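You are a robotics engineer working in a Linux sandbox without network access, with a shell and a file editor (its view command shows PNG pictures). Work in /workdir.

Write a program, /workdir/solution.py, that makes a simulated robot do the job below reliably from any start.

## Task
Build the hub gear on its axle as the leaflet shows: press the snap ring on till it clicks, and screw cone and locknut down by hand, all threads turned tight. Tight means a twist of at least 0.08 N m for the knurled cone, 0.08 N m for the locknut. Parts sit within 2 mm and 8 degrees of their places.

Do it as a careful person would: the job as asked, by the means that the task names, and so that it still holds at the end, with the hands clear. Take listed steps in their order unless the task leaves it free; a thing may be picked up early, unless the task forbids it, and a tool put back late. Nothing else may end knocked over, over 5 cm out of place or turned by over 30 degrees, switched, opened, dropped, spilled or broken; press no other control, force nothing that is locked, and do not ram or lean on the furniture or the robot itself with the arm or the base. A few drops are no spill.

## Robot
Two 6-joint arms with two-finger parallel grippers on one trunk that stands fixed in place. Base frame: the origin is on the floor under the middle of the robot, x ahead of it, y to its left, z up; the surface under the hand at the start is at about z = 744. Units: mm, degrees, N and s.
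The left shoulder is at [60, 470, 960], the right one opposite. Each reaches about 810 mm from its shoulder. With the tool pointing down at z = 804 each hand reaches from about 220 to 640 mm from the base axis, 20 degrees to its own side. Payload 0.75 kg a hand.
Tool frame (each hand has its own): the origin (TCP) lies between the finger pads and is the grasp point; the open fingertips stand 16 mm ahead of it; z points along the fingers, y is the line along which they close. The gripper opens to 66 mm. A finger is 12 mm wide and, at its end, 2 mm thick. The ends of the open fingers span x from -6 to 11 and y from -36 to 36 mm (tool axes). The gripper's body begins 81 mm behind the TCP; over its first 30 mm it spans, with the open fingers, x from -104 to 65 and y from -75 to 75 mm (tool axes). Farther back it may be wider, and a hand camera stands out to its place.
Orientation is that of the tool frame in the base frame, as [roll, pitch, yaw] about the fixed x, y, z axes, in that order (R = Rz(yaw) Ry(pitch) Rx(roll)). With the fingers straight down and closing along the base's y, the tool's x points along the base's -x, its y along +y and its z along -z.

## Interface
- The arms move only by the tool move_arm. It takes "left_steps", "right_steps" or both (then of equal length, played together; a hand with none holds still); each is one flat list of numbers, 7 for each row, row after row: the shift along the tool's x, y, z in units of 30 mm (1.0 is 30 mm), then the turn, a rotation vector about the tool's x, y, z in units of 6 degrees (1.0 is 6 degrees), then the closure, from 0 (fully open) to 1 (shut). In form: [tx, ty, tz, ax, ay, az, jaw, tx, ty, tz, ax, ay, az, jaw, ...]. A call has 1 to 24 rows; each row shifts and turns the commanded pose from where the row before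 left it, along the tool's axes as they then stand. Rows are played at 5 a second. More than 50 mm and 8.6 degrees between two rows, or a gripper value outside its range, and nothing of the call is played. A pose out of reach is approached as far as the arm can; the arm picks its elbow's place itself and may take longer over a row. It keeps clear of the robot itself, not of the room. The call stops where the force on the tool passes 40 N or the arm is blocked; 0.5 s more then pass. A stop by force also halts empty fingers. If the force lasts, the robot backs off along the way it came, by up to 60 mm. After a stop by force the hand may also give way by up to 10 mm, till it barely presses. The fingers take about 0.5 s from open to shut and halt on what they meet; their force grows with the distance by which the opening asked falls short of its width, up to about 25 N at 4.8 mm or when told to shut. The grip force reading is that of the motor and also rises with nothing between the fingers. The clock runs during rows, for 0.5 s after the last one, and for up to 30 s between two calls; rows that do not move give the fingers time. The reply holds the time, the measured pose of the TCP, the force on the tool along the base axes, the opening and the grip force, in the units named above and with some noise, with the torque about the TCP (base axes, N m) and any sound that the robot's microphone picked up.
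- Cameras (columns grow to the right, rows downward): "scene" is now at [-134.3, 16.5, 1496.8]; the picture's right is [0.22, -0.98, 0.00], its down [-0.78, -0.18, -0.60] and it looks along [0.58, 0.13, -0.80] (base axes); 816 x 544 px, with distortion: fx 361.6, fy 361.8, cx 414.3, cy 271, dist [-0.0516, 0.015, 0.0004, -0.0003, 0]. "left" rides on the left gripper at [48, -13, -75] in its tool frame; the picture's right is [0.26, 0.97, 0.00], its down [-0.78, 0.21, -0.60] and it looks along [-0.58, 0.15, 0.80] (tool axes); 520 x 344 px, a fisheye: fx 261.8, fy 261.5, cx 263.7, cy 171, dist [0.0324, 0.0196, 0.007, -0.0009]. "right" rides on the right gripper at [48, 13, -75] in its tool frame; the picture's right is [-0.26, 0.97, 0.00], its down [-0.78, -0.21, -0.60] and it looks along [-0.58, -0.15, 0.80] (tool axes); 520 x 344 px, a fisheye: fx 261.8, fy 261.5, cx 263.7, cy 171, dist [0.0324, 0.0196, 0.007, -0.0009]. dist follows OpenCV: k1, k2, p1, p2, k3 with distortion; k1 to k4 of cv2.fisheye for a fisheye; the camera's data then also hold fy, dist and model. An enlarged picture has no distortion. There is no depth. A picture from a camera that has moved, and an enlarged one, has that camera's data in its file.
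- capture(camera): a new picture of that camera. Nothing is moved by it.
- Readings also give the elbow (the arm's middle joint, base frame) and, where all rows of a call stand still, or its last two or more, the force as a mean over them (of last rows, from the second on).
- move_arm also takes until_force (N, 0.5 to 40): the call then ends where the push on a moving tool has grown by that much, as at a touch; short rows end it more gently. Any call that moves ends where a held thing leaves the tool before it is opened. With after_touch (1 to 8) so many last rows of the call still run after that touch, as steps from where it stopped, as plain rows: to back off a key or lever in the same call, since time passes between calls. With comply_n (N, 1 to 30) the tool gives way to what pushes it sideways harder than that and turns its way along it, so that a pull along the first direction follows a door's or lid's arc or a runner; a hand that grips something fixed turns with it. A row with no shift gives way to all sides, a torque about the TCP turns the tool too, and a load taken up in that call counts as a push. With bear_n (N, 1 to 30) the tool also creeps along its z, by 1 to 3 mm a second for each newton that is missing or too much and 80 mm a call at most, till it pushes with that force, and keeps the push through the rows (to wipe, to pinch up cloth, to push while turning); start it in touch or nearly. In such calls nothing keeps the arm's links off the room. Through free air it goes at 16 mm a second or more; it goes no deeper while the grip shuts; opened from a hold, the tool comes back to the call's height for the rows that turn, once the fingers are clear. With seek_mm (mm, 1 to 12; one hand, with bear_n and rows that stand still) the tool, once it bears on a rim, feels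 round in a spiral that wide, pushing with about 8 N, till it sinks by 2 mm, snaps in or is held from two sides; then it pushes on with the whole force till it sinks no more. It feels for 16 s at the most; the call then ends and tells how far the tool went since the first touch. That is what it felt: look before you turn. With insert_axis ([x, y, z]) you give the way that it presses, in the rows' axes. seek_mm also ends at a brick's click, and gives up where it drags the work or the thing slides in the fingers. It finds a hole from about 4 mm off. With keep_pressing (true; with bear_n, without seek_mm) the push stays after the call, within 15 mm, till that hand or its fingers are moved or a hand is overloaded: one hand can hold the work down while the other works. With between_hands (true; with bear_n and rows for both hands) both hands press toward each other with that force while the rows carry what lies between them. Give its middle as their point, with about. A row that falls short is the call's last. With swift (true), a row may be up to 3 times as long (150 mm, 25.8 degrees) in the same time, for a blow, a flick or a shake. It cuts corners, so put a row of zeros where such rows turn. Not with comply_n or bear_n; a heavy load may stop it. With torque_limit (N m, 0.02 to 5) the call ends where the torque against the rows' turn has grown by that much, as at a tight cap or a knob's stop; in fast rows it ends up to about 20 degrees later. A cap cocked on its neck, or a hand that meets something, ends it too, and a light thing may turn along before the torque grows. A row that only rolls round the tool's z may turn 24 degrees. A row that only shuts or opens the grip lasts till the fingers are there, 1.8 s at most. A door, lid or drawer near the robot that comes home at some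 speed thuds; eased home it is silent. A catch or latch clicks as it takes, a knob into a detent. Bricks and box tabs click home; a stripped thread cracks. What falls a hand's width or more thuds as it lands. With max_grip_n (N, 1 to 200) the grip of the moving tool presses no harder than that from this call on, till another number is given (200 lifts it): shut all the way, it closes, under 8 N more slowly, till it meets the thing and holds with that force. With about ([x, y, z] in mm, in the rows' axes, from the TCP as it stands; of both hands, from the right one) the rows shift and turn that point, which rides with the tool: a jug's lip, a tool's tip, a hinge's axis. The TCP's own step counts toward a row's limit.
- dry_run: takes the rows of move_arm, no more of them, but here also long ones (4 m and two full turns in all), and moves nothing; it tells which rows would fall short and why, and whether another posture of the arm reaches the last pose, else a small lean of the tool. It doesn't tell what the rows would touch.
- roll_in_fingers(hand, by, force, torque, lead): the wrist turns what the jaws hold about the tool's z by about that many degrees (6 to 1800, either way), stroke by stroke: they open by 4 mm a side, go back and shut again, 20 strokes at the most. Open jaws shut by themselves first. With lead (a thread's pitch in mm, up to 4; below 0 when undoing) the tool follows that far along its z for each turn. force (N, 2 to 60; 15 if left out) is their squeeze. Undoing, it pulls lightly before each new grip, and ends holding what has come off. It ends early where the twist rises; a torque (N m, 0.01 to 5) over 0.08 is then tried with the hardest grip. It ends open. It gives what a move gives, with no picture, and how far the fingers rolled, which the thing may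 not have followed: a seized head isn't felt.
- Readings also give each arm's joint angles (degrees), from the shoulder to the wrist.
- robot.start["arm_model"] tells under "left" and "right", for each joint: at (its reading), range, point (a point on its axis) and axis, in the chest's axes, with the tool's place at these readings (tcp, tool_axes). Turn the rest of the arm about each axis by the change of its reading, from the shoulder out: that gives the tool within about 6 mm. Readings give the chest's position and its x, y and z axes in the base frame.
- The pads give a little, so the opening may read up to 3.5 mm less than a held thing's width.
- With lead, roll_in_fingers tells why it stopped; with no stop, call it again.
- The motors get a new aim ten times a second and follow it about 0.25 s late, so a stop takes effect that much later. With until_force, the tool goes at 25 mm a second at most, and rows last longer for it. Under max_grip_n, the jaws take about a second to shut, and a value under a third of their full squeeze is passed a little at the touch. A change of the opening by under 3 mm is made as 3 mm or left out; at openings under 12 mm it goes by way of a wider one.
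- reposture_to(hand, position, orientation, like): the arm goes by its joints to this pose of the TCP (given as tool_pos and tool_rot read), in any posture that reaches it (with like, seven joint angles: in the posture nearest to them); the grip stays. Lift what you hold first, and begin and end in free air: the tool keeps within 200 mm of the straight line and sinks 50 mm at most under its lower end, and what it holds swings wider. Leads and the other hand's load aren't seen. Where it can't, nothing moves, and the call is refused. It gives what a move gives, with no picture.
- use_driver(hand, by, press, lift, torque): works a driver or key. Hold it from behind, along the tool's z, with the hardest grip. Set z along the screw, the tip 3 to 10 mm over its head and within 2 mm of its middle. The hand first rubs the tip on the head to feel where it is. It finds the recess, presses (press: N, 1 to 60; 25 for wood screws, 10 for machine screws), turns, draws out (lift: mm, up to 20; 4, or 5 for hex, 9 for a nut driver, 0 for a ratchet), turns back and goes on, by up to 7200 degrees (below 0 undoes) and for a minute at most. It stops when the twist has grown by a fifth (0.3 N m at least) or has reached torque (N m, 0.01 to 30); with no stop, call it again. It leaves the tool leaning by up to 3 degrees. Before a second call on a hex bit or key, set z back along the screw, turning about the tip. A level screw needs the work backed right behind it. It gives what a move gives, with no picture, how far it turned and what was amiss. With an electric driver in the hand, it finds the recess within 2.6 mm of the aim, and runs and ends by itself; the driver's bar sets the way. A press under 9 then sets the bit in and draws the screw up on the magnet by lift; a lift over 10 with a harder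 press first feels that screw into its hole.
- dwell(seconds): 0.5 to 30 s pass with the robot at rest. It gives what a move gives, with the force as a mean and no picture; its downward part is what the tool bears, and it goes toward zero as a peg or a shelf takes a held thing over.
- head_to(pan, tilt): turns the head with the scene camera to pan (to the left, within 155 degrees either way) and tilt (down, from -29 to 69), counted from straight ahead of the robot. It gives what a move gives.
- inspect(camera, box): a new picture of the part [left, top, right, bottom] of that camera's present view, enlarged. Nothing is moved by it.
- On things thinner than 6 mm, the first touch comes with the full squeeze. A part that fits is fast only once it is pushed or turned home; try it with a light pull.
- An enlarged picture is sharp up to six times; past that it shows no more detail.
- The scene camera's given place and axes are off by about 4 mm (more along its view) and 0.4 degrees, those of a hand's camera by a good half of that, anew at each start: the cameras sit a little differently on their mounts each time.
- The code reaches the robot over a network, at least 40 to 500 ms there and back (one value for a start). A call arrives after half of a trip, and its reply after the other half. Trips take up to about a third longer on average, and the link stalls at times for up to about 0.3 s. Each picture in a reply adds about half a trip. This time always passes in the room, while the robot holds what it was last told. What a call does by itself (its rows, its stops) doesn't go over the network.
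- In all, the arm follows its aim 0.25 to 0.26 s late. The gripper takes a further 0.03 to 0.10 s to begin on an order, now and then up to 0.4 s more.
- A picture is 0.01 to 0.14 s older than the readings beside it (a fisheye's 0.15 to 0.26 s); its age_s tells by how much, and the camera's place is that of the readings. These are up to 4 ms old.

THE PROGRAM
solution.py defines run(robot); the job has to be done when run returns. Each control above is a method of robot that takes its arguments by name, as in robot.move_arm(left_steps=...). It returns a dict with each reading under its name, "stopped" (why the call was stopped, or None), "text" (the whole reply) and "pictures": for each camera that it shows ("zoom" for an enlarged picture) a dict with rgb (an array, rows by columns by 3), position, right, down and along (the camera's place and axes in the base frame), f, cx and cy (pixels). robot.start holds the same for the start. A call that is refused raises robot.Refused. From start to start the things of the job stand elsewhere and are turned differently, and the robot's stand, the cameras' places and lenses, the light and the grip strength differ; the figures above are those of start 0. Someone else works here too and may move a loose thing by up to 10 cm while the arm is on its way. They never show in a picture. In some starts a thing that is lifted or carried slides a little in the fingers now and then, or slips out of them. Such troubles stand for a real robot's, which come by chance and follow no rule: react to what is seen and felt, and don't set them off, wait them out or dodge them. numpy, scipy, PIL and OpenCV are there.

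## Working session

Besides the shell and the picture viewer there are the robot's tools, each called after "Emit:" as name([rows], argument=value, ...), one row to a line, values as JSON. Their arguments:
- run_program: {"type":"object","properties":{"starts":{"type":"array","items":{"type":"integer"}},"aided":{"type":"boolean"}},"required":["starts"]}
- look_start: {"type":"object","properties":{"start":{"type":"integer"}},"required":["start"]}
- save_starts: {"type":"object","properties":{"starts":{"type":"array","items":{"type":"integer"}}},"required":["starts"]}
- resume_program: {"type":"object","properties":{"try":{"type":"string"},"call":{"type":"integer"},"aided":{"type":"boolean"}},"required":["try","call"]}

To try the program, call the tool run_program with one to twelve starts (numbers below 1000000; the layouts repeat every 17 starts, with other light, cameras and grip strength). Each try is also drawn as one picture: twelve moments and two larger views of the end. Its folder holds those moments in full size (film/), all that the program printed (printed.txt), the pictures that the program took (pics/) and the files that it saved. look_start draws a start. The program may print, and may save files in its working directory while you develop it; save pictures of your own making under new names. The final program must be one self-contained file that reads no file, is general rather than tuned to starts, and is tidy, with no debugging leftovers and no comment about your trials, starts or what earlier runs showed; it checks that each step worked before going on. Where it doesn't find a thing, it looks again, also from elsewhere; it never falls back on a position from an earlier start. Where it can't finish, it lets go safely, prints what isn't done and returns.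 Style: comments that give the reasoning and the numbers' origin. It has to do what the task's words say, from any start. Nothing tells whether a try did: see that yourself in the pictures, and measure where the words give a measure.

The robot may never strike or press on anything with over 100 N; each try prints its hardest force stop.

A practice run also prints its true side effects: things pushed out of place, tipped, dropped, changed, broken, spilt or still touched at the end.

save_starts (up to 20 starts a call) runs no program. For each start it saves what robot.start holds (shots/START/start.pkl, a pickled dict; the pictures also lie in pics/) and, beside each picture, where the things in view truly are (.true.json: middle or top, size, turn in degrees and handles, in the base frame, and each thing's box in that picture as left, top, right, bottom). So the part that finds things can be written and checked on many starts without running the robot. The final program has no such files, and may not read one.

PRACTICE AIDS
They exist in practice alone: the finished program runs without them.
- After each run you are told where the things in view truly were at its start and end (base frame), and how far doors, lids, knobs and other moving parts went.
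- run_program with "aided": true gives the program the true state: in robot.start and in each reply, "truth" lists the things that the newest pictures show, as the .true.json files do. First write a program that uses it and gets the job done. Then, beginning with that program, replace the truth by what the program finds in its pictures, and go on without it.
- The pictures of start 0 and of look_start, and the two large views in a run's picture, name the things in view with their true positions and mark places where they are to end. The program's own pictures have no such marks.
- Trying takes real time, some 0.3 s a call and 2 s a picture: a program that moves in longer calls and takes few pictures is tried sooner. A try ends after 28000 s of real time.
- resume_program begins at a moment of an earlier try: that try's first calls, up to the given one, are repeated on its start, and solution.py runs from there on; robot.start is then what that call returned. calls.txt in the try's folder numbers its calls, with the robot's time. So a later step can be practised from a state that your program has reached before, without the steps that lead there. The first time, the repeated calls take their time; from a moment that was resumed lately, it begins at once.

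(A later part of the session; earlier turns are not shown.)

Emit:
run_program(starts=[37,42,43,44,45,46,47,48,49,50,51,52])

```text
start 37: the program ran to its end; ended at 2415 s after 1938 calls; force stops 0; side effects: none; picture: runs/052_start37/film.png
truly, at the start (base frame, mm): ball cage middle [435.0, 38.0, 753.0], turned -90.0 degrees; ball cage middle [435.0, -25.0, 753.0], turned -90.0 degrees; planet carrier middle [510.0, -12.0, 753.0], turned -90.0 degrees; planet pin middle [527.0, 37.0, 754.0], turned 54.0 degrees; planet gear middle [381.0, -60.0, 749.0], turned -104.0 degrees; planet gear middle [405.0, -120.0, 749.0], turned -87.0 degrees; planet gear middle [377.0, -186.0, 751.0], turned -97.0 degrees; gear ring middle [617.0, 31.0, 755.0], turned -104.0 degrees; pawl middle [559.0, -74.0, 750.0], turned -154.0 degrees; pawl middle [384.0, -280.0, 750.0], turned 45.0 degrees; bronze clutch middle [450.0, -74.0, 750.0], turned -101.0 degrees; ball ring middle [638.0, -114.0, 753.0], turned -115.0 degrees; sprocket driver middle [511.0, -221.0, 755.0], turned -54.0 degrees; dust ring middle [592.0, -295.0, 753.0], turned -90.0 degrees; three-lug sprocket middle [638.0, -200.0, 755.0], turned -90.0 degrees; snap ring middle [435.0, -290.0, 755.0], turned -90.0 degrees
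truly, at the end (base frame, mm): ball cage middle [532.0, -130.0, 825.0], turned -115.0 degrees; ball cage middle [532.0, -130.0, 776.0], turned -80.0 degrees; planet carrier middle [532.0, -130.0, 784.0], turned 148.0 degrees; planet gear middle [549.0, -131.0, 794.0], turned 135.0 degrees; planet gear middle [524.0, -115.0, 794.0], turned 40.0 degrees; planet gear middle [523.0, -144.0, 794.0], turned -107.0 degrees; gear ring middle [533.0, -130.0, 800.0], turned -90.0 degrees; pawl middle [550.0, -130.0, 812.0], turned -90.0 degrees; pawl middle [515.0, -130.0, 812.0], turned 90.0 degrees; ball ring middle [532.0, -130.0, 815.0], turned -85.0 degrees; sprocket driver middle [532.0, -130.0, 831.0], turned -92.0 degrees; dust ring middle [532.0, -130.0, 833.0], turned -103.0 degrees; three-lug sprocket middle [532.0, -130.0, 836.0], turned -91.0 degrees; snap ring middle [532.0, -130.0, 840.0], turned -170.0 degrees; knurled cone middle [532.0, -130.0, 847.0], turned -70.0 degrees; locknut middle [532.0, -130.0, 857.0], turned 72.0 degrees
T: the planet pin is not seen in its place.
Done: the hub is built, the snap ring has clicked, and cone and locknut are tight.

start 42: the program ran to its end; ended at 1889 s after 1466 calls; force stops 0; side effects: none; picture: runs/052_start42/film.png
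truly, at the start (base frame, mm): ball cage middle [335.0, 38.0, 753.0], turned -90.0 degrees; ball cage middle [286.0, -44.0, 751.0], turned -86.0 degrees; planet carrier middle [410.0, -12.0, 753.0], turned -90.0 degrees; planet pin middle [344.0, -11.0, 754.0], turned -8.0 degrees; planet gear middle [294.0, -113.0, 749.0], turned -64.0 degrees; planet pin middle [413.0, -60.0, 754.0], turned 21.0 degrees; planet gear middle [367.0, -114.0, 749.0], turned -75.0 degrees; planet gear middle [399.0, -209.0, 749.0], turned -73.0 degrees; gear ring middle [489.0, 18.0, 755.0], turned -164.0 degrees; bronze clutch middle [332.0, -69.0, 752.0], turned -79.0 degrees; ball ring middle [536.0, -80.0, 753.0], turned -91.0 degrees; sprocket driver middle [418.0, -275.0, 755.0], turned -72.0 degrees; dust ring middle [492.0, -295.0, 753.0], turned -90.0 degrees; three-lug sprocket middle [538.0, -200.0, 755.0], turned -90.0 degrees; snap ring middle [335.0, -290.0, 755.0], turned -90.0 degrees; knurled cone middle [314.0, -163.0, 748.0], turned -99.0 degrees
truly, at the end (base frame, mm): ball cage middle [432.0, -130.0, 825.0], turned -139.0 degrees; ball cage middle [432.0, -130.0, 776.0], turned -18.0 degrees; planet carrier middle [432.0, -130.0, 784.0], turned -91.0 degrees; planet gear middle [423.0, -144.0, 794.0], turned 171.0 degrees; planet gear middle [448.0, -130.0, 794.0], turned 159.0 degrees; planet gear middle [424.0, -116.0, 794.0], turned -84.0 degrees; gear ring middle [432.0, -130.0, 800.0], turned -90.0 degrees; bronze clutch middle [432.0, -130.0, 812.0], turned 179.0 degrees; ball ring middle [432.0, -130.0, 815.0], turned -163.0 degrees; sprocket driver middle [432.0, -130.0, 831.0], turned 151.0 degrees; dust ring middle [432.0, -130.0, 833.0], turned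 168.0 degrees; three-lug sprocket middle [431.0, -130.0, 836.0], turned 151.0 degrees; snap ring middle [432.0, -130.0, 840.0], turned -120.0 degrees; knurled cone middle [432.0, -130.0, 847.0], turned 177.0 degrees; locknut middle [432.0, -130.0, 856.0], turned 36.0 degrees; fifteen-tooth cog middle [358.0, -402.0, 761.0], turned -90.0 degrees
T: the right arm was stopped: stopped in row 4 (right hand): the held thing left the tool.
T: the right arm was stopped: stopped in row 6 (right hand): the held thing left the tool.
Done: the hub is built, the snap ring has clicked, and cone and locknut are tight.

start 43: the program ran to its end; ended at 1790 s after 1409 calls; force stops 0; side effects: none; picture: runs/052_start43/film.png
truly, at the start (base frame, mm): ball cage middle [385.0, 38.0, 753.0], turned -90.0 degrees; ball cage middle [385.0, -25.0, 753.0], turned -90.0 degrees; planet carrier middle [460.0, -12.0, 753.0], turned -90.0 degrees; planet pin middle [413.0, -161.0, 754.0], turned 153.0 degrees; planet gear middle [333.0, -64.0, 749.0], turned -104.0 degrees; planet pin middle [438.0, -180.0, 754.0], turned -46.0 degrees; planet gear middle [333.0, -152.0, 751.0], turned -98.0 degrees; planet pin middle [446.0, 41.0, 754.0], turned 59.0 degrees; planet gear middle [322.0, -198.0, 753.0], turned -90.0 degrees; gear ring middle [545.0, -27.0, 755.0], turned 96.0 degrees; pawl middle [332.0, -282.0, 750.0], turned -100.0 degrees; pawl middle [524.0, -210.0, 750.0], turned 126.0 degrees; bronze clutch middle [385.0, -88.0, 754.0], turned -90.0 degrees; ball ring middle [580.0, -109.0, 753.0], turned -1.0 degrees; sprocket driver middle [447.0, -250.0, 756.0], turned -93.0 degrees; dust ring middle [542.0, -295.0, 753.0], turned -90.0 degrees
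truly, at the end (base frame, mm): ball cage middle [482.0, -130.0, 825.0], turned -145.0 degrees; ball cage middle [482.0, -130.0, 776.0], turned -90.0 degrees; planet carrier middle [482.0, -130.0, 784.0], turned -90.0 degrees; planet pin middle [499.0, -130.0, 792.0], turned -19.0 degrees; planet gear middle [474.0, -144.0, 794.0], turned -157.0 degrees; planet pin middle [474.0, -144.0, 792.0], turned 32.0 degrees; planet gear middle [498.0, -130.0, 794.0], turned -80.0 degrees; planet gear middle [474.0, -115.0, 794.0], turned -171.0 degrees; gear ring middle [482.0, -130.0, 800.0], turned 90.0 degrees; pawl middle [500.0, -130.0, 812.0], turned -90.0 degrees; bronze clutch middle [482.0, -130.0, 812.0], turned -88.0 degrees; ball ring middle [482.0, -130.0, 815.0], turned -38.0 degrees; sprocket driver middle [482.0, -130.0, 831.0], turned 149.0 degrees; dust ring middle [482.0, -130.0, 833.0], turned -84.0 degrees; three-lug sprocket middle [482.0, -130.0, 836.0], turned -91.0 degrees; snap ring middle [482.0, -130.0, 840.0], turned 167.0 degrees
Done: the hub is built, the snap ring has clicked, and cone and locknut are tight.

start 44: the program ran to its end; ended at 1813 s after 1364 calls; force stops 0; side effects: none; picture: runs/052_start44/film.png
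truly, at the start (base frame, mm): ball cage middle [335.0, 38.0, 753.0], turned -90.0 degrees; ball cage middle [335.0, -25.0, 753.0], turned -90.0 degrees; planet carrier middle [410.0, -12.0, 753.0], turned -90.0 degrees; planet gear middle [272.0, -98.0, 753.0], turned -90.0 degrees; planet gear middle [300.0, -154.0, 749.0], turned -69.0 degrees; planet gear middle [284.0, -261.0, 749.0], turned -96.0 degrees; gear ring middle [491.0, 28.0, 755.0], turned -98.0 degrees; pawl middle [481.0, -230.0, 750.0], turned 83.0 degrees; pawl middle [353.0, -179.0, 750.0], turned -128.0 degrees; bronze clutch middle [367.0, -94.0, 750.0], turned -94.0 degrees; ball ring middle [520.0, -96.0, 753.0], turned 23.0 degrees; sprocket driver middle [414.0, -209.0, 755.0], turned -80.0 degrees; dust ring middle [492.0, -295.0, 753.0], turned -90.0 degrees; three-lug sprocket middle [538.0, -200.0, 755.0], turned -90.0 degrees; snap ring middle [335.0, -290.0, 755.0], turned -90.0 degrees; knurled cone middle [312.0, -82.0, 748.0], turned -103.0 degrees
truly, at the end (base frame, mm): ball cage middle [432.0, -130.0, 825.0], turned -168.0 degrees; ball cage middle [432.0, -130.0, 776.0], turned -89.0 degrees; planet carrier middle [432.0, -130.0, 784.0], turned -89.0 degrees; planet gear middle [424.0, -116.0, 794.0], turned 20.0 degrees; planet gear middle [424.0, -144.0, 794.0], turned 179.0 degrees; planet gear middle [448.0, -129.0, 794.0], turned -78.0 degrees; gear ring middle [432.0, -130.0, 800.0], turned -89.0 degrees; pawl middle [415.0, -131.0, 812.0], turned 91.0 degrees; bronze clutch middle [432.0, -130.0, 812.0], turned -88.0 degrees; ball ring middle [432.0, -130.0, 815.0], turned -36.0 degrees; sprocket driver middle [432.0, -130.0, 831.0], turned 150.0 degrees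; dust ring middle [432.0, -130.0, 833.0], turned -67.0 degrees; three-lug sprocket middle [432.0, -130.0, 836.0], turned -90.0 degrees; snap ring middle [432.0, -130.0, 840.0], turned -97.0 degrees; knurled cone middle [432.0, -130.0, 847.0], turned -36.0 degrees; locknut middle [432.0, -130.0, 856.0], turned 90.0 degrees
Done: the hub is built, the snap ring has clicked, and cone and locknut are tight.

start 45: the program ran to its end; ended at 1941 s after 1520 calls; force stops 0; side effects: none; picture: runs/052_start45/film.png
truly, at the start (base frame, mm): ball cage middle [385.0, 88.0, 753.0], turned -90.0 degrees; ball cage middle [385.0, 25.0, 753.0], turned -90.0 degrees; planet carrier middle [460.0, 38.0, 753.0], turned -90.0 degrees; planet pin middle [332.0, -2.0, 754.0], turned 99.0 degrees; planet gear middle [347.0, -53.0, 749.0], turned -71.0 degrees; planet gear middle [347.0, -189.0, 749.0], turned -92.0 degrees; planet gear middle [322.0, -148.0, 753.0], turned -90.0 degrees; gear ring middle [536.0, 63.0, 755.0], turned -176.0 degrees; pawl middle [429.0, -247.0, 750.0], turned 96.0 degrees; bronze clutch middle [413.0, -58.0, 750.0], turned -96.0 degrees; ball ring middle [575.0, -63.0, 753.0], turned -80.0 degrees; sprocket driver middle [474.0, -210.0, 755.0], turned -84.0 degrees; dust ring middle [542.0, -245.0, 753.0], turned -90.0 degrees; three-lug sprocket middle [588.0, -150.0, 755.0], turned -90.0 degrees; snap ring middle [385.0, -240.0, 755.0], turned -90.0 degrees; knurled cone middle [432.0, -141.0, 748.0], turned -93.0 degrees
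truly, at the end (base frame, mm): ball cage middle [482.0, -80.0, 825.0], turned -114.0 degrees; ball cage middle [482.0, -80.0, 776.0], turned -138.0 degrees; planet carrier middle [482.0, -80.0, 784.0], turned 149.0 degrees; planet pin middle [473.0, -94.0, 792.0], turned 67.0 degrees; planet gear middle [473.0, -94.0, 794.0], turned -15.0 degrees; planet gear middle [499.0, -80.0, 794.0], turned -13.0 degrees; planet gear middle [474.0, -66.0, 794.0], turned -179.0 degrees; gear ring middle [482.0, -81.0, 800.0], turned 89.0 degrees; pawl middle [500.0, -81.0, 812.0], turned -91.0 degrees; bronze clutch middle [482.0, -80.0, 812.0], turned -90.0 degrees; ball ring middle [482.0, -80.0, 815.0], turned -87.0 degrees; sprocket driver middle [482.0, -80.0, 831.0], turned 30.0 degrees; dust ring middle [482.0, -81.0, 833.0], turned -96.0 degrees; three-lug sprocket middle [482.0, -80.0, 836.0], turned -90.0 degrees; snap ring middle [482.0, -80.0, 840.0], turned 113.0 degrees; knurled cone middle [482.0, -80.0, 847.0], turned -75.0 degrees
Done: the hub is built, the snap ring has clicked, and cone and locknut are tight.

start 46: the program ran to its end; ended at 2182 s after 1432 calls; force stops 0; side effects: none; picture: runs/052_start46/film.png
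truly, at the start (base frame, mm): ball cage middle [385.0, 38.0, 753.0], turned -90.0 degrees; ball cage middle [385.0, -25.0, 753.0], turned -90.0 degrees; planet carrier middle [460.0, -12.0, 753.0], turned -90.0 degrees; planet gear middle [331.0, -115.0, 749.0], turned -95.0 degrees; planet gear middle [326.0, -164.0, 749.0], turned -86.0 degrees; planet gear middle [341.0, -237.0, 749.0], turned -82.0 degrees; gear ring middle [573.0, -20.0, 755.0], turned 115.0 degrees; pawl middle [420.0, -151.0, 750.0], turned -57.0 degrees; pawl middle [415.0, -186.0, 750.0], turned 104.0 degrees; bronze clutch middle [385.0, -88.0, 754.0], turned -90.0 degrees; ball ring middle [573.0, -103.0, 753.0], turned 88.0 degrees; sprocket driver middle [461.0, -273.0, 755.0], turned -76.0 degrees; dust ring middle [542.0, -295.0, 753.0], turned -90.0 degrees; three-lug sprocket middle [588.0, -200.0, 755.0], turned -90.0 degrees; snap ring middle [385.0, -290.0, 755.0], turned -90.0 degrees; knurled cone middle [365.0, -166.0, 748.0], turned -95.0 degrees
truly, at the end (base frame, mm): ball cage middle [482.0, -130.0, 825.0], turned -138.0 degrees; ball cage middle [482.0, -130.0, 776.0], turned -113.0 degrees; planet carrier middle [482.0, -130.0, 784.0], turned 151.0 degrees; planet gear middle [498.0, -130.0, 794.0], turned -46.0 degrees; planet gear middle [473.0, -116.0, 794.0], turned 113.0 degrees; planet gear middle [474.0, -144.0, 794.0], turned -169.0 degrees; gear ring middle [482.0, -130.0, 800.0], turned 89.0 degrees; ball ring middle [482.0, -130.0, 815.0], turned 22.0 degrees; sprocket driver middle [482.0, -130.0, 831.0], turned 30.0 degrees; dust ring middle [482.0, -130.0, 833.0], turned -96.0 degrees; three-lug sprocket middle [482.0, -130.0, 836.0], turned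 -90.0 degrees; snap ring middle [482.0, -130.0, 840.0], turned 38.0 degrees; knurled cone middle [482.0, -130.0, 847.0], turned 48.0 degrees; locknut middle [300.0, -291.0, 748.0], turned 67.0 degrees; cassette spacer middle [324.0, -462.0, 755.0], turned -90.0 degrees; cassette spacer middle [324.0, -393.0, 755.0], turned -90.0 degrees
T: the locknut is not seen on the thread.
Not done: the locknut could not be fitted, so this and all later steps of the leaflet are left.

start 47: the program ran to its end; ended at 1815 s after 1356 calls; force stops 0; side effects: none; picture: runs/052_start47/film.png
truly, at the start (base frame, mm): ball cage middle [285.0, 138.0, 753.0], turned -90.0 degrees; ball cage middle [285.0, 75.0, 753.0], turned -90.0 degrees; planet carrier middle [360.0, 88.0, 753.0], turned -90.0 degrees; planet gear middle [246.0, 21.0, 749.0], turned -88.0 degrees; planet gear middle [328.0, -126.0, 749.0], turned -77.0 degrees; planet pin middle [417.0, -129.0, 754.0], turned -25.0 degrees; planet gear middle [249.0, -83.0, 749.0], turned -75.0 degrees; gear ring middle [457.0, 98.0, 755.0], turned 108.0 degrees; pawl middle [252.0, -39.0, 750.0], turned 111.0 degrees; pawl middle [296.0, -97.0, 750.0], turned 63.0 degrees; bronze clutch middle [290.0, 33.0, 750.0], turned -96.0 degrees; ball ring middle [485.0, -15.0, 753.0], turned -164.0 degrees; sprocket driver middle [373.0, -180.0, 755.0], turned -90.0 degrees; dust ring middle [442.0, -195.0, 753.0], turned -90.0 degrees; three-lug sprocket middle [488.0, -100.0, 755.0], turned -90.0 degrees; snap ring middle [285.0, -190.0, 755.0], turned -90.0 degrees
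truly, at the end (base frame, mm): ball cage middle [382.0, -30.0, 825.0], turned 121.0 degrees; ball cage middle [382.0, -30.0, 776.0], turned -160.0 degrees; planet carrier middle [382.0, -30.0, 784.0], turned 151.0 degrees; planet gear middle [374.0, -44.0, 794.0], turned 173.0 degrees; planet gear middle [399.0, -29.0, 794.0], turned 17.0 degrees; planet pin middle [374.0, -45.0, 792.0], turned -68.0 degrees; planet gear middle [373.0, -16.0, 794.0], turned 66.0 degrees; gear ring middle [382.0, -30.0, 800.0], turned 90.0 degrees; pawl middle [364.0, -30.0, 812.0], turned 91.0 degrees; pawl middle [399.0, -30.0, 812.0], turned -90.0 degrees; bronze clutch middle [382.0, -30.0, 812.0], turned -177.0 degrees; ball ring middle [382.0, -30.0, 815.0], turned 136.0 degrees; sprocket driver middle [382.0, -30.0, 831.0], turned 30.0 degrees; dust ring middle [382.0, -30.0, 833.0], turned 72.0 degrees; three-lug sprocket middle [382.0, -30.0, 836.0], turned 30.0 degrees; snap ring middle [382.0, -30.0, 840.0], turned 138.0 degrees
Done: the hub is built, the snap ring has clicked, and cone and locknut are tight.

start 48: the program ran to its end; ended at 2372 s after 1782 calls; force stops 0; side effects: none; picture: runs/052_start48/film.png
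truly, at the start (base frame, mm): ball cage middle [335.0, 238.0, 753.0], turned -90.0 degrees; ball cage middle [335.0, 175.0, 753.0], turned -90.0 degrees; planet carrier middle [410.0, 188.0, 753.0], turned -90.0 degrees; planet pin middle [335.0, 207.0, 754.0], turned 7.0 degrees; planet gear middle [288.0, 105.0, 749.0], turned -102.0 degrees; planet pin middle [281.0, 165.0, 754.0], turned 8.0 degrees; planet gear middle [301.0, 38.0, 749.0], turned -88.0 degrees; planet pin middle [426.0, 132.0, 754.0], turned 100.0 degrees; planet gear middle [288.0, -5.0, 749.0], turned -104.0 degrees; gear ring middle [506.0, 215.0, 755.0], turned -100.0 degrees; pawl middle [453.0, 130.0, 750.0], turned -54.0 degrees; pawl middle [465.0, -48.0, 750.0], turned 172.0 degrees; bronze clutch middle [344.0, 130.0, 750.0], turned -86.0 degrees; ball ring middle [524.0, 110.0, 753.0], turned -30.0 degrees; sprocket driver middle [429.0, 2.0, 755.0], turned -91.0 degrees; dust ring middle [492.0, -95.0, 753.0], turned -90.0 degrees
truly, at the end (base frame, mm): ball cage middle [432.0, 70.0, 825.0], turned 156.0 degrees; ball cage middle [432.0, 70.0, 776.0], turned 13.0 degrees; planet carrier middle [432.0, 70.0, 784.0], turned 29.0 degrees; planet gear middle [423.0, 56.0, 794.0], turned -49.0 degrees; planet gear middle [424.0, 85.0, 794.0], turned -127.0 degrees; planet gear middle [449.0, 70.0, 794.0], turned -88.0 degrees; gear ring middle [432.0, 70.0, 800.0], turned -90.0 degrees; pawl middle [414.0, 70.0, 812.0], turned 89.0 degrees; pawl middle [449.0, 70.0, 812.0], turned -90.0 degrees; bronze clutch middle [432.0, 70.0, 812.0], turned 0.0 degrees; ball ring middle [432.0, 70.0, 815.0], turned -54.0 degrees; sprocket driver middle [432.0, 70.0, 831.0], turned -90.0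 degrees; dust ring middle [432.0, 70.0, 833.0], turned -25.0 degrees; three-lug sprocket middle [432.0, 70.0, 836.0], turned -90.0 degrees; snap ring middle [432.0, 70.0, 840.0], turned -95.0 degrees; knurled cone middle [432.0, 70.0, 847.0], turned -124.0 degrees
Done: the hub is built, the snap ring has clicked, and cone and locknut are tight.

start 49: the program ran to its end; ended at 1856 s after 1429 calls; force stops 0; side effects: none; picture: runs/052_start49/film.png
truly, at the start (base frame, mm): ball cage middle [335.0, 138.0, 753.0], turned -90.0 degrees; ball cage middle [286.0, 95.0, 751.0], turned -91.0 degrees; planet carrier middle [410.0, 88.0, 753.0], turned -90.0 degrees; planet gear middle [294.0, 31.0, 749.0], turned -96.0 degrees; planet pin middle [277.0, -56.0, 754.0], turned -159.0 degrees; planet gear middle [283.0, -169.0, 749.0], turned -103.0 degrees; planet gear middle [272.0, -98.0, 753.0], turned -90.0 degrees; gear ring middle [535.0, 118.0, 755.0], turned -97.0 degrees; pawl middle [284.0, -4.0, 750.0], turned -107.0 degrees; pawl middle [388.0, -209.0, 750.0], turned -127.0 degrees; bronze clutch middle [375.0, 30.0, 750.0], turned -90.0 degrees; ball ring middle [521.0, -14.0, 753.0], turned 102.0 degrees; sprocket driver middle [421.0, -117.0, 755.0], turned -66.0 degrees; dust ring middle [492.0, -195.0, 753.0], turned -96.0 degrees; three-lug sprocket middle [538.0, -100.0, 755.0], turned -90.0 degrees; snap ring middle [335.0, -190.0, 755.0], turned -90.0 degrees
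truly, at the end (base frame, mm): ball cage middle [432.0, -30.0, 825.0], turned -157.0 degrees; ball cage middle [432.0, -30.0, 776.0], turned -54.0 degrees; planet carrier middle [432.0, -30.0, 784.0], turned -85.0 degrees; planet gear middle [422.0, -16.0, 794.0], turned -32.0 degrees; planet pin middle [422.0, -16.0, 792.0], turned -129.0 degrees; planet gear middle [448.0, -29.0, 794.0], turned 80.0 degrees; planet gear middle [424.0, -45.0, 794.0], turned 141.0 degrees; gear ring middle [432.0, -30.0, 800.0], turned -90.0 degrees; pawl middle [415.0, -30.0, 812.0], turned 90.0 degrees; pawl middle [449.0, -30.0, 812.0], turned -91.0 degrees; bronze clutch middle [432.0, -30.0, 812.0], turned -88.0 degrees; ball ring middle [432.0, -30.0, 815.0], turned 16.0 degrees; sprocket driver middle [432.0, -30.0, 831.0], turned -90.0 degrees; dust ring middle [432.0, -30.0, 833.0], turned -79.0 degrees; three-lug sprocket middle [432.0, -30.0, 836.0], turned -90.0 degrees; snap ring middle [432.0, -30.0, 840.0], turned 143.0 degrees
Done: the hub is built, the snap ring has clicked, and cone and locknut are tight.

start 50: the program ran to its end; ended at 2383 s after 1525 calls; force stops 0; side effects: none; picture: runs/052_start50/film.png
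truly, at the start (base frame, mm): ball cage middle [335.0, 138.0, 753.0], turned -90.0 degrees; ball cage middle [335.0, 75.0, 753.0], turned -90.0 degrees; planet carrier middle [410.0, 88.0, 753.0], turned -90.0 degrees; planet gear middle [277.0, 33.0, 749.0], turned -98.0 degrees; planet pin middle [272.0, 98.0, 754.0], turned -90.0 degrees; planet gear middle [295.0, -133.0, 749.0], turned -113.0 degrees; planet pin middle [468.0, 73.0, 754.0], turned 134.0 degrees; planet gear middle [284.0, -78.0, 749.0], turned -91.0 degrees; gear ring middle [514.0, 140.0, 755.0], turned -89.0 degrees; pawl middle [470.0, 36.0, 750.0], turned 125.0 degrees; pawl middle [327.0, -104.0, 750.0], turned -108.0 degrees; bronze clutch middle [316.0, 14.0, 750.0], turned -96.0 degrees; ball ring middle [541.0, 7.0, 753.0], turned 117.0 degrees; sprocket driver middle [466.0, -111.0, 755.0], turned -82.0 degrees; dust ring middle [492.0, -195.0, 753.0], turned -90.0 degrees; three-lug sprocket middle [538.0, -100.0, 755.0], turned -90.0 degrees
truly, at the end (base frame, mm): ball cage middle [432.0, -30.0, 825.0], turned -173.0 degrees; ball cage middle [432.0, -30.0, 776.0], turned -10.0 degrees; planet carrier middle [432.0, -30.0, 784.0], turned 31.0 degrees; planet gear middle [424.0, -15.0, 794.0], turned -47.0 degrees; planet pin middle [449.0, -30.0, 792.0], turned 1.0 degrees; planet gear middle [424.0, -45.0, 794.0], turned 2.0 degrees; planet pin middle [424.0, -15.0, 792.0], turned 99.0 degrees; planet gear middle [449.0, -30.0, 794.0], turned 76.0 degrees; gear ring middle [432.0, -30.0, 800.0], turned -90.0 degrees; pawl middle [450.0, -30.0, 812.0], turned -90.0 degrees; bronze clutch middle [432.0, -30.0, 812.0], turned -93.0 degrees; ball ring middle [432.0, -30.0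, 815.0], turned 123.0 degrees; sprocket driver middle [432.0, -30.0, 831.0], turned -90.0 degrees; dust ring middle [432.0, -30.0, 833.0], turned -73.0 degrees; three-lug sprocket middle [432.0, -30.0, 836.0], turned -90.0 degrees; snap ring middle [432.0, -30.0, 840.0], turned 128.0 degrees
T: the planet pin is not where it was.
Done: the hub is built, the snap ring has clicked, and cone and locknut are tight.

start 51: the program ran to its end; ended at 2131 s after 1398 calls; force stops 0; side effects: none; picture: runs/052_start51/film.png
truly, at the start (base frame, mm): ball cage middle [253.0, 239.0, 747.0], turned -91.0 degrees; ball cage middle [238.0, 179.0, 747.0], turned -112.0 degrees; planet carrier middle [360.0, 188.0, 753.0], turned -90.0 degrees; planet gear middle [222.0, 102.0, 753.0], turned -90.0 degrees; planet pin middle [360.0, -78.0, 754.0], turned -37.0 degrees; planet gear middle [238.0, 68.0, 749.0], turned -84.0 degrees; planet pin middle [361.0, 133.0, 754.0], turned 157.0 degrees; planet gear middle [236.0, -52.0, 749.0], turned -104.0 degrees; gear ring middle [452.0, 230.0, 755.0], turned -98.0 degrees; pawl middle [327.0, 36.0, 750.0], turned 143.0 degrees; pawl middle [331.0, -78.0, 750.0], turned -73.0 degrees; bronze clutch middle [286.0, 95.0, 752.0], turned -105.0 degrees; ball ring middle [477.0, 79.0, 753.0], turned -89.0 degrees; sprocket driver middle [369.0, -22.0, 755.0], turned -86.0 degrees; dust ring middle [442.0, -95.0, 753.0], turned -90.0 degrees; three-lug sprocket middle [488.0, 0.0, 755.0], turned -90.0 degrees
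truly, at the end (base frame, mm): ball cage middle [382.0, 70.0, 776.0], turned 18.0 degrees; ball cage middle [382.0, 70.0, 825.0], turned 113.0 degrees; planet carrier middle [382.0, 70.0, 784.0], turned 151.0 degrees; planet pin middle [374.0, 55.0, 792.0], turned 30.0 degrees; planet pin middle [399.0, 70.0, 792.0], turned 116.0 degrees; gear ring middle [382.0, 70.0, 800.0], turned -91.0 degrees; pawl middle [364.0, 70.0, 812.0], turned 90.0 degrees; pawl middle [399.0, 70.0, 812.0], turned -90.0 degrees; bronze clutch middle [382.0, 70.0, 812.0], turned -178.0 degrees; ball ring middle [382.0, 70.0, 815.0], turned -11.0 degrees; sprocket driver middle [382.0, 70.0, 831.0], turned -90.0 degrees; dust ring middle [382.0, 71.0, 833.0], turned -54.0 degrees; three-lug sprocket middle [382.0, 70.0, 836.0], turned -90.0 degrees; snap ring middle [382.0, 70.0, 840.0], turned 30.0 degrees; knurled cone middle [382.0, 70.0, 847.0], turned -48.0 degrees; locknut middle [382.0, 70.0, 856.0], turned -90.0 degrees
Done: the hub is built, the snap ring has clicked, and cone and locknut are tight.

start 52: the program ran to its end; ended at 2447 s after 1805 calls; force stops 0; side effects: none; picture: runs/052_start52/film.png
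truly, at the start (base frame, mm): ball cage middle [335.0, 138.0, 753.0], turned -87.0 degrees; ball cage middle [335.0, 75.0, 753.0], turned -90.0 degrees; planet carrier middle [410.0, 88.0, 753.0], turned -90.0 degrees; planet pin middle [479.0, 157.0, 754.0], turned 43.0 degrees; planet gear middle [304.0, 32.0, 749.0], turned -57.0 degrees; planet pin middle [309.0, -132.0, 754.0], turned -1.0 degrees; planet gear middle [322.0, -64.0, 749.0], turned -83.0 degrees; planet gear middle [286.0, -57.0, 749.0], turned -100.0 degrees; gear ring middle [533.0, 95.0, 755.0], turned -89.0 degrees; pawl middle [286.0, -167.0, 750.0], turned -98.0 degrees; pawl middle [430.0, -207.0, 750.0], turned -100.0 degrees; bronze clutch middle [374.0, 15.0, 750.0], turned -105.0 degrees; ball ring middle [526.0, 16.0, 753.0], turned 100.0 degrees; sprocket driver middle [426.0, -158.0, 755.0], turned -89.0 degrees; dust ring middle [492.0, -195.0, 753.0], turned -90.0 degrees; three-lug sprocket middle [538.0, -100.0, 755.0], turned -90.0 degrees
truly, at the end (base frame, mm): ball cage middle [432.0, -30.0, 825.0], turned 100.0 degrees; ball cage middle [432.0, -30.0, 776.0], turned 23.0 degrees; planet carrier middle [432.0, -30.0, 784.0], turned -87.0 degrees; planet gear middle [423.0, -16.0, 794.0], turned -108.0 degrees; planet pin middle [423.0, -16.0, 792.0], turned 11.0 degrees; planet gear middle [448.0, -29.0, 794.0], turned 56.0 degrees; planet gear middle [424.0, -44.0, 794.0], turned 1.0 degrees; gear ring middle [432.0, -30.0, 800.0], turned -91.0 degrees; pawl middle [415.0, -30.0, 812.0], turned 89.0 degrees; pawl middle [449.0, -30.0, 812.0], turned -91.0 degrees; bronze clutch middle [432.0, -30.0, 812.0], turned -88.0 degrees; ball ring middle [432.0, -30.0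, 815.0], turned 92.0 degrees; sprocket driver middle [432.0, -30.0, 831.0], turned 33.0 degrees; dust ring middle [432.0, -30.0, 833.0], turned -72.0 degrees; three-lug sprocket middle [432.0, -30.0, 836.0], turned -87.0 degrees; snap ring middle [432.0, -30.0, 840.0], turned 145.0 degrees
T: the gear ring is not where it was.
Done: the hub is built, the snap ring has clicked, and cone and locknut are tight.
```

```bash
cd /workdir; tail -n 90 runs/052_start46/log.txt | cut -c1-200; ls runs/052_start46/dbg | tail -30
```

```text
   missing []
  stroke locknut right by -240 tilt 2 cost 1.8
    check locknut score 0.30 [  1.24   0.74   2.27   1.21  -0.21 -23.39]
Trouble: the locknut is not seen on the thread.
== checkpoint t_1186 call 1186
   lost []
   missing []
  stroke locknut right by -240 tilt 2 cost 1.8
    check locknut score 0.27 [ 1.9   0.83  4.16  0.87 -0.25 33.18]
Trouble: the locknut is not seen on the thread.
== checkpoint t_1203 call 1203
   lost []
   missing []
  stroke locknut right by -240 tilt 2 cost 1.8
    check locknut score 0.28 [  1.64   0.32   3.31   0.38  -0.14 -23.37]
Trouble: the locknut is not seen on the thread.
== checkpoint t_1220 call 1220
   lost []
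   missing []
  stroke locknut right by -240 tilt 2 cost 1.8
    check locknut score 0.28 [  1.33   0.24   3.92  -1.21   1.68 -23.65]
Trouble: the locknut is not seen on the thread.
== checkpoint t_1237 call 1237
   lost []
   missing []
  stroke locknut right by -240 tilt 2 cost 1.8
    check locknut score 0.31 [  1.31   0.64   3.13   1.83  -0.58 -23.22]
Trouble: the locknut is not seen on the thread.
== checkpoint t_1254 call 1254
   lost []
   missing []
  stroke locknut right by -240 tilt 2 cost 1.8
    check locknut score 0.28 [ 1.63  0.93  3.16  0.81  0.7  32.83]
Trouble: the locknut is not seen on the thread.
== checkpoint t_1271 call 1271
   lost []
   missing []
  stroke locknut right by -240 tilt 2 cost 1.8
    check locknut score 0.29 [  1.41   0.51   3.7    0.27  -0.77 -23.44]
Trouble: the locknut is not seen on the thread.
== checkpoint t_1288 call 1288
   lost []
   missing []
  stroke locknut right by -240 tilt 2 cost 1.8
    check locknut score 0.27 [  1.63   0.42   4.55  -0.89   2.65 -18.18]
Trouble: the locknut is not seen on the thread.
== checkpoint t_1305 call 1305
   lost []
   missing []
  stroke locknut right by -240 tilt 2 cost 1.8
    check locknut score 0.29 [  1.17   0.46   2.73  -0.63  -0.15 -23.56]
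Trouble: the locknut is not seen on the thread.
== checkpoint t_1322 call 1322
   lost []
   missing []
  stroke locknut right by -240 tilt 2 cost 1.8
    check locknut score 0.30 [  0.97   1.03   2.76   1.15   2.48 -26.32]
Trouble: the locknut is not seen on the thread.
== checkpoint t_1339 call 1339
   lost []
   missing []
  stroke locknut right by -240 tilt 2 cost 1.8
    check locknut score 0.29 [ 1.98  1.2   2.88  0.88  1.55 27.82]
Trouble: the locknut is not seen on the thread.
== checkpoint t_1356 call 1356
   lost []
   missing []
  stroke locknut right by -240 tilt 2 cost 1.8
    check locknut score 0.28 [  1.82   0.96   3.66   0.53   1.41 -31.61]
Trouble: the locknut is not seen on the thread.
== checkpoint t_1373 call 1373
   lost []
   missing []
  stroke locknut right by -240 tilt 2 cost 1.8
    check locknut score 0.28 [ 1.73  0.83  2.8   0.01 -0.24 32.42]
Trouble: the locknut is not seen on the thread.
== checkpoint t_1390 call 1390
   lost []
   missing []
  stroke locknut right by -240 tilt 2 cost 1.8
    check locknut score 0.26 [ 1.93  1.45  4.28  2.19  0.66 28.13]
Trouble: the locknut is not seen on the thread.
== checkpoint t_1407 call 1407
   lost []
   missing []
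  stroke locknut right by -240 tilt 2 cost 1.8
    check locknut score 0.28 [ 1.91  1.19  3.26  2.37  1.45 25.34]
Trouble: the locknut is not seen on the thread.
== checkpoint t_1424 call 1424
Not done: the locknut could not be fitted, so this and all later steps of the leaflet are left.
240_change.jpg
241_change.jpg
242_change.jpg
243_change.jpg
244_change.jpg
245_check-locknut.jpg
246_change.jpg
247_change.jpg
248_change.jpg
249_change.jpg
250_change.jpg
251_check-locknut.jpg
252_change.jpg
253_change.jpg
254_change.jpg
255_change.jpg
256_change.jpg
257_check-locknut.jpg
258_change.jpg
259_change.jpg
260_change.jpg
261_change.jpg
262_change.jpg
263_check-locknut.jpg
264_change.jpg
265_change.jpg
266_change.jpg
267_change.jpg
268_change.jpg
269_check-locknut.jpg
```

```bash
cd /workdir; grep -n "locknut" runs/052_start46/log.txt | head -20 | cut -c1-200; n=$(grep -n "choose locknut" runs/052_start46/log.txt | head -1 | cut -d: -f1); sed -n "$((n-12)),$((n+45))p" runs/052_start46/log.txt | cut -c1-220; ls runs/052_start46/dbg | grep -n -i nut | head -20; head -30 runs/052_start46/log.txt | cut -c1-200
```

```text
3:   lost ['ball cage', 'ball cage', 'planet carrier', 'planet pin', 'planet pin', 'planet pin', 'planet gear', 'planet gear', 'planet gear', 'gear ring', 'pawl', 'pawl', 'bronze clutch', 'ball ring',
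8:   found locknut 1.17 [-97.55 -84.67   3.99] 30 0
390:  choose locknut direct 3.2 pick 1.5 seat 1.7 lean 0
391:    loose locknut score 0.76 lean 0 [ 0.49  0.58 -0.39] [ 384.41 -213.46  750.76]
392:  pick locknut right cost 3.4 b 90 tilt 8 turn 60 lift 0.0 slope 0
396:    held locknut score 0.76 w 16.1 [-0.   -0.17  0.07  0.28 -0.11  0.37]
397:    held locknut score 0.80 w 16.1 [ 0.1  -0.03  0.09 -0.04  0.08 -0.25]
402:    held locknut score 0.82 w 16.1 [ 0.08  0.04 -0.17  0.12  0.26  0.05]
403:    check locknut score 0.82 [-0.09  0.13  1.45 -0.28  0.22  0.07]
405:  stroke locknut right by -300 tilt -4 cost 2.2
406:    check locknut score 0.87 [-0.23 -0.11  2.65  0.23  0.39  0.2 ]
413:  stroke locknut right by -240 tilt 2 cost 1.8
415:    check locknut score 0.27 [ 2.42  0.74  3.32  0.39 -0.2  30.72]
416:Trouble: the locknut is not seen on the thread.
420:  stroke locknut right by -240 tilt 2 cost 1.8
421:    check locknut score 0.28 [ 1.62  1.1   4.18  2.63  1.7  33.17]
422:Trouble: the locknut is not seen on the thread.
426:  stroke locknut right by -240 tilt 2 cost 1.8
427:    check locknut score 0.27 [  1.18   1.06   3.02   0.92   1.63 -24.19]
428:Trouble: the locknut is not seen on the thread.
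    shut: miss [-0.38  0.13 -0.47] 
    shut: width 22.8 of 24.3
    twists 0.08 0.08 0.08 0.1 0.04 0.04 0.08 0.06 0.05 0.07 0.08 0.04 0.11 0.04 0.05 0.07 0.08 0.09 0.13 0.15 w 22.8  [ 0.66 -0.18 -1.11]
    left 0.6 turns 5.0 tight False
  stroke knurled cone right by -300 tilt 2 cost 1.2
    check knurled cone score 0.74 [ 0.06  0.38  0.43  0.29  0.31 -0.  ]
    approach [0.6 1.9 1.3] [0.8 0.3 0.7] [-0.1 -0.   0.3] [0.  0.1 0.2] elbow 58 [-0.05  0.14  1.  ]
    shut: miss [0.   0.07 0.23] 
    shut: width 22.4 of 24.3
    twists 0.22 0.22 w 22.4  [-1.03  0.15 -0.05]
    left -0.6 turns 5.8 tight True
    check knurled cone score 0.78 [0.24 0.36 0.64 0.12 0.05 0.  ]
  choose locknut direct 3.2 pick 1.5 seat 1.7 lean 0
    loose locknut score 0.76 lean 0 [ 0.49  0.58 -0.39] [ 384.41 -213.46  750.76]
  pick locknut right cost 3.4 b 90 tilt 8 turn 60 lift 0.0 slope 0
    approach [1.1 1.2 0.5] [-0.3 -0.4 -0.1] [-0.4 -0.2  0.3] [-0.1 -0.1 -0.2] elbow 105 [0.22 0.14 1.  ]
    shut: miss [-0.02 -0.2  -0.2 ] 
    shut: width 16.1 of 17
    held locknut score 0.76 w 16.1 [-0.   -0.17  0.07  0.28 -0.11  0.37]
    held locknut score 0.80 w 16.1 [ 0.1  -0.03  0.09 -0.04  0.08 -0.25]
    stand 0.90 n 141 [-0.   -0.7   0.3  -0.07 -0.02  0.1 ]
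    approach [-0.2  0.9  1. ] [-0.1  0.1  0.4] [-0.3  0.7  0.7] [ 0.1 -0.2  0.1] elbow 68 [-0.06  0.14  1.  ]
    sink 2:0.0 -2:1.8 [0.09 0.33]
    attempt 0: above -0.6 lift 0.0 mouth 3
    held locknut score 0.82 w 16.1 [ 0.08  0.04 -0.17  0.12  0.26  0.05]
    check locknut score 0.82 [-0.09  0.13  1.45 -0.28  0.22  0.07]
== checkpoint 20_1081 call 1081
  stroke locknut right by -300 tilt -4 cost 2.2
    check locknut score 0.87 [-0.23 -0.11  2.65  0.23  0.39  0.2 ]
    approach [0.7 0.3 0. ] [0.8 1.3 0. ] [-0.2  0.6  0.1] [0.1 0.1 1.1] elbow 52 [-0.09  0.14  1.  ]
    shut: miss [0.06 0.12 1.13] 
    shut: width 16.1 of 17
    twists 0.07 0.09 0.07 0.04 0.03 0.01 0.09 0.05 0.12 0.06 0.07 0.03 -0.01 0.13 0.03 0.09 0.06 0.02 0.09 0.07 w 16.1  [ 0.67  0.57 -0.21]
    heard thud
    left 5.9 turns 0.8 tight False
  stroke locknut right by -240 tilt 2 cost 1.8
    miss [  9.56 -10.41  -0.21   0.88   0.21  49.7 ]
    check locknut score 0.27 [ 2.42  0.74  3.32  0.39 -0.2  30.72]
Trouble: the locknut is not seen on the thread.
== checkpoint t_1118 call 1118
   lost []
   missing []
  stroke locknut right by -240 tilt 2 cost 1.8
    check locknut score 0.28 [ 1.62  1.1   4.18  2.63  1.7  33.17]
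Trouble: the locknut is not seen on the thread.
== checkpoint t_1135 call 1135
   lost []
   missing []
  stroke locknut right by -240 tilt 2 cost 1.8
    check locknut score 0.27 [  1.18   1.06   3.02   0.92   1.63 -24.19]
Trouble: the locknut is not seen on the thread.
== checkpoint t_1152 call 1152
   lost []
   missing []
  stroke locknut right by -240 tilt 2 cost 1.8
    check locknut score 0.29 [  1.15   0.96   2.41   0.54   2.24 -24.9 ]
Trouble: the locknut is not seen on the thread.
== checkpoint t_1169 call 1169
154:154_far-locknut.jpg
155:155_held-locknut.jpg
156:156_held-locknut.jpg
158:158_held-locknut.jpg
159:159_check-locknut.jpg
160:160_check-locknut.jpg
161:161_check-locknut.jpg
167:167_check-locknut.jpg
173:173_check-locknut.jpg
179:179_check-locknut.jpg
185:185_check-locknut.jpg
191:191_check-locknut.jpg
197:197_check-locknut.jpg
203:203_check-locknut.jpg
209:209_check-locknut.jpg
215:215_check-locknut.jpg
221:221_check-locknut.jpg
227:227_check-locknut.jpg
233:233_check-locknut.jpg
239:239_check-locknut.jpg
left [ 1.81 -0.41  0.   -2.72  1.71  4.11  0.13  0.1  -0.2  -1.54  1.65 -2.8  -0.02 -0.03  0.  ] [ 486.45 -125.47  745.22] 1.362324395768212
right [-0.71 -0.75  0.29  2.37  0.06 -3.34  0.34  0.06 -0.12 -0.77  1.16  1.66 -0.2  -0.07 -0.01] [ 480.67 -128.45  747.16] 3.92633527362068
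   lost ['ball cage', 'ball cage', 'planet carrier', 'planet pin', 'planet pin', 'planet pin', 'planet gear', 'planet gear', 'planet gear', 'gear ring', 'pawl', 'pawl', 'bronze clutch', 'ball ring', '
   found knurled cone 1.28 [-117.96  -35.54    0.01] 0 0
   found planet carrier 1.22 [-22.67 117.81   3.81] 31 0
   found snap ring 1.20 [ -97.69 -159.42   10.08] 0 1
   found dust ring 1.19 [  59.46 -164.59    7.86] 0 0
   found locknut 1.17 [-97.55 -84.67   3.99] 30 0
   found gear ring 1.14 [ 90.04 110.03  -0.17] 115 0
   found three-lug sprocket 1.14 [105.52 -69.85   9.88] -89 0
   found sprocket driver 1.06 [ -21.38 -142.94   -0.18] 44 0
   found ball ring 1.06 [90.53 27.01 -0.1 ] 0 0
   found ball cage 1.04 [-98.21 167.61   5.92] 19 1
   found bronze clutch 1.03 [-97.78  42.05   3.92] 3 0
   found ball cage 1.02 [-98.18 104.88   5.91] 18 1
   found planet gear 0.92 [-151.79   15.29   -0.02] 8 0
   found planet gear 0.90 [-156.11  -34.22   -0.02] 0 0
   found planet gear 0.88 [-141.09 -106.73   -0.02] 4 0
   found planet pin 1.14 [-15.74 -95.89  -0.01] 0 1
   found pawl 1.13 [-67.41 -55.85  -0.02] 105 0
   found planet pin 1.12 [-135.61  116.79   -0.01] 0 0
   found planet pin 1.07 [-52.91 -90.93  -0.01] 0 0
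   found pawl 1.00 [-62.79 -20.94  -0.02] -56 0
   missing []
== checkpoint 00 call 93
  choose ball cage direct 3.2 pick 2.0 seat 1.2 lean 1
    loose ball cage score 0.86 lean 1 [ 2.42  1.56 -0.63] [383.92 -22.95 752.44]
  pick ball cage right cost 3.4 b 168 tilt -4 turn 108 lift 0.0 slope 0
    approach [-1.3 -0.7 -1. ] [-0.3  0.4  0.1] [ 0.9  0.3 -1.3] [-0.  -0.4 -0.1] elbow 65 [ 0.15 -0.14  1.  ]
    shut: miss [ 0.28 -0.22 -0.06] 
```

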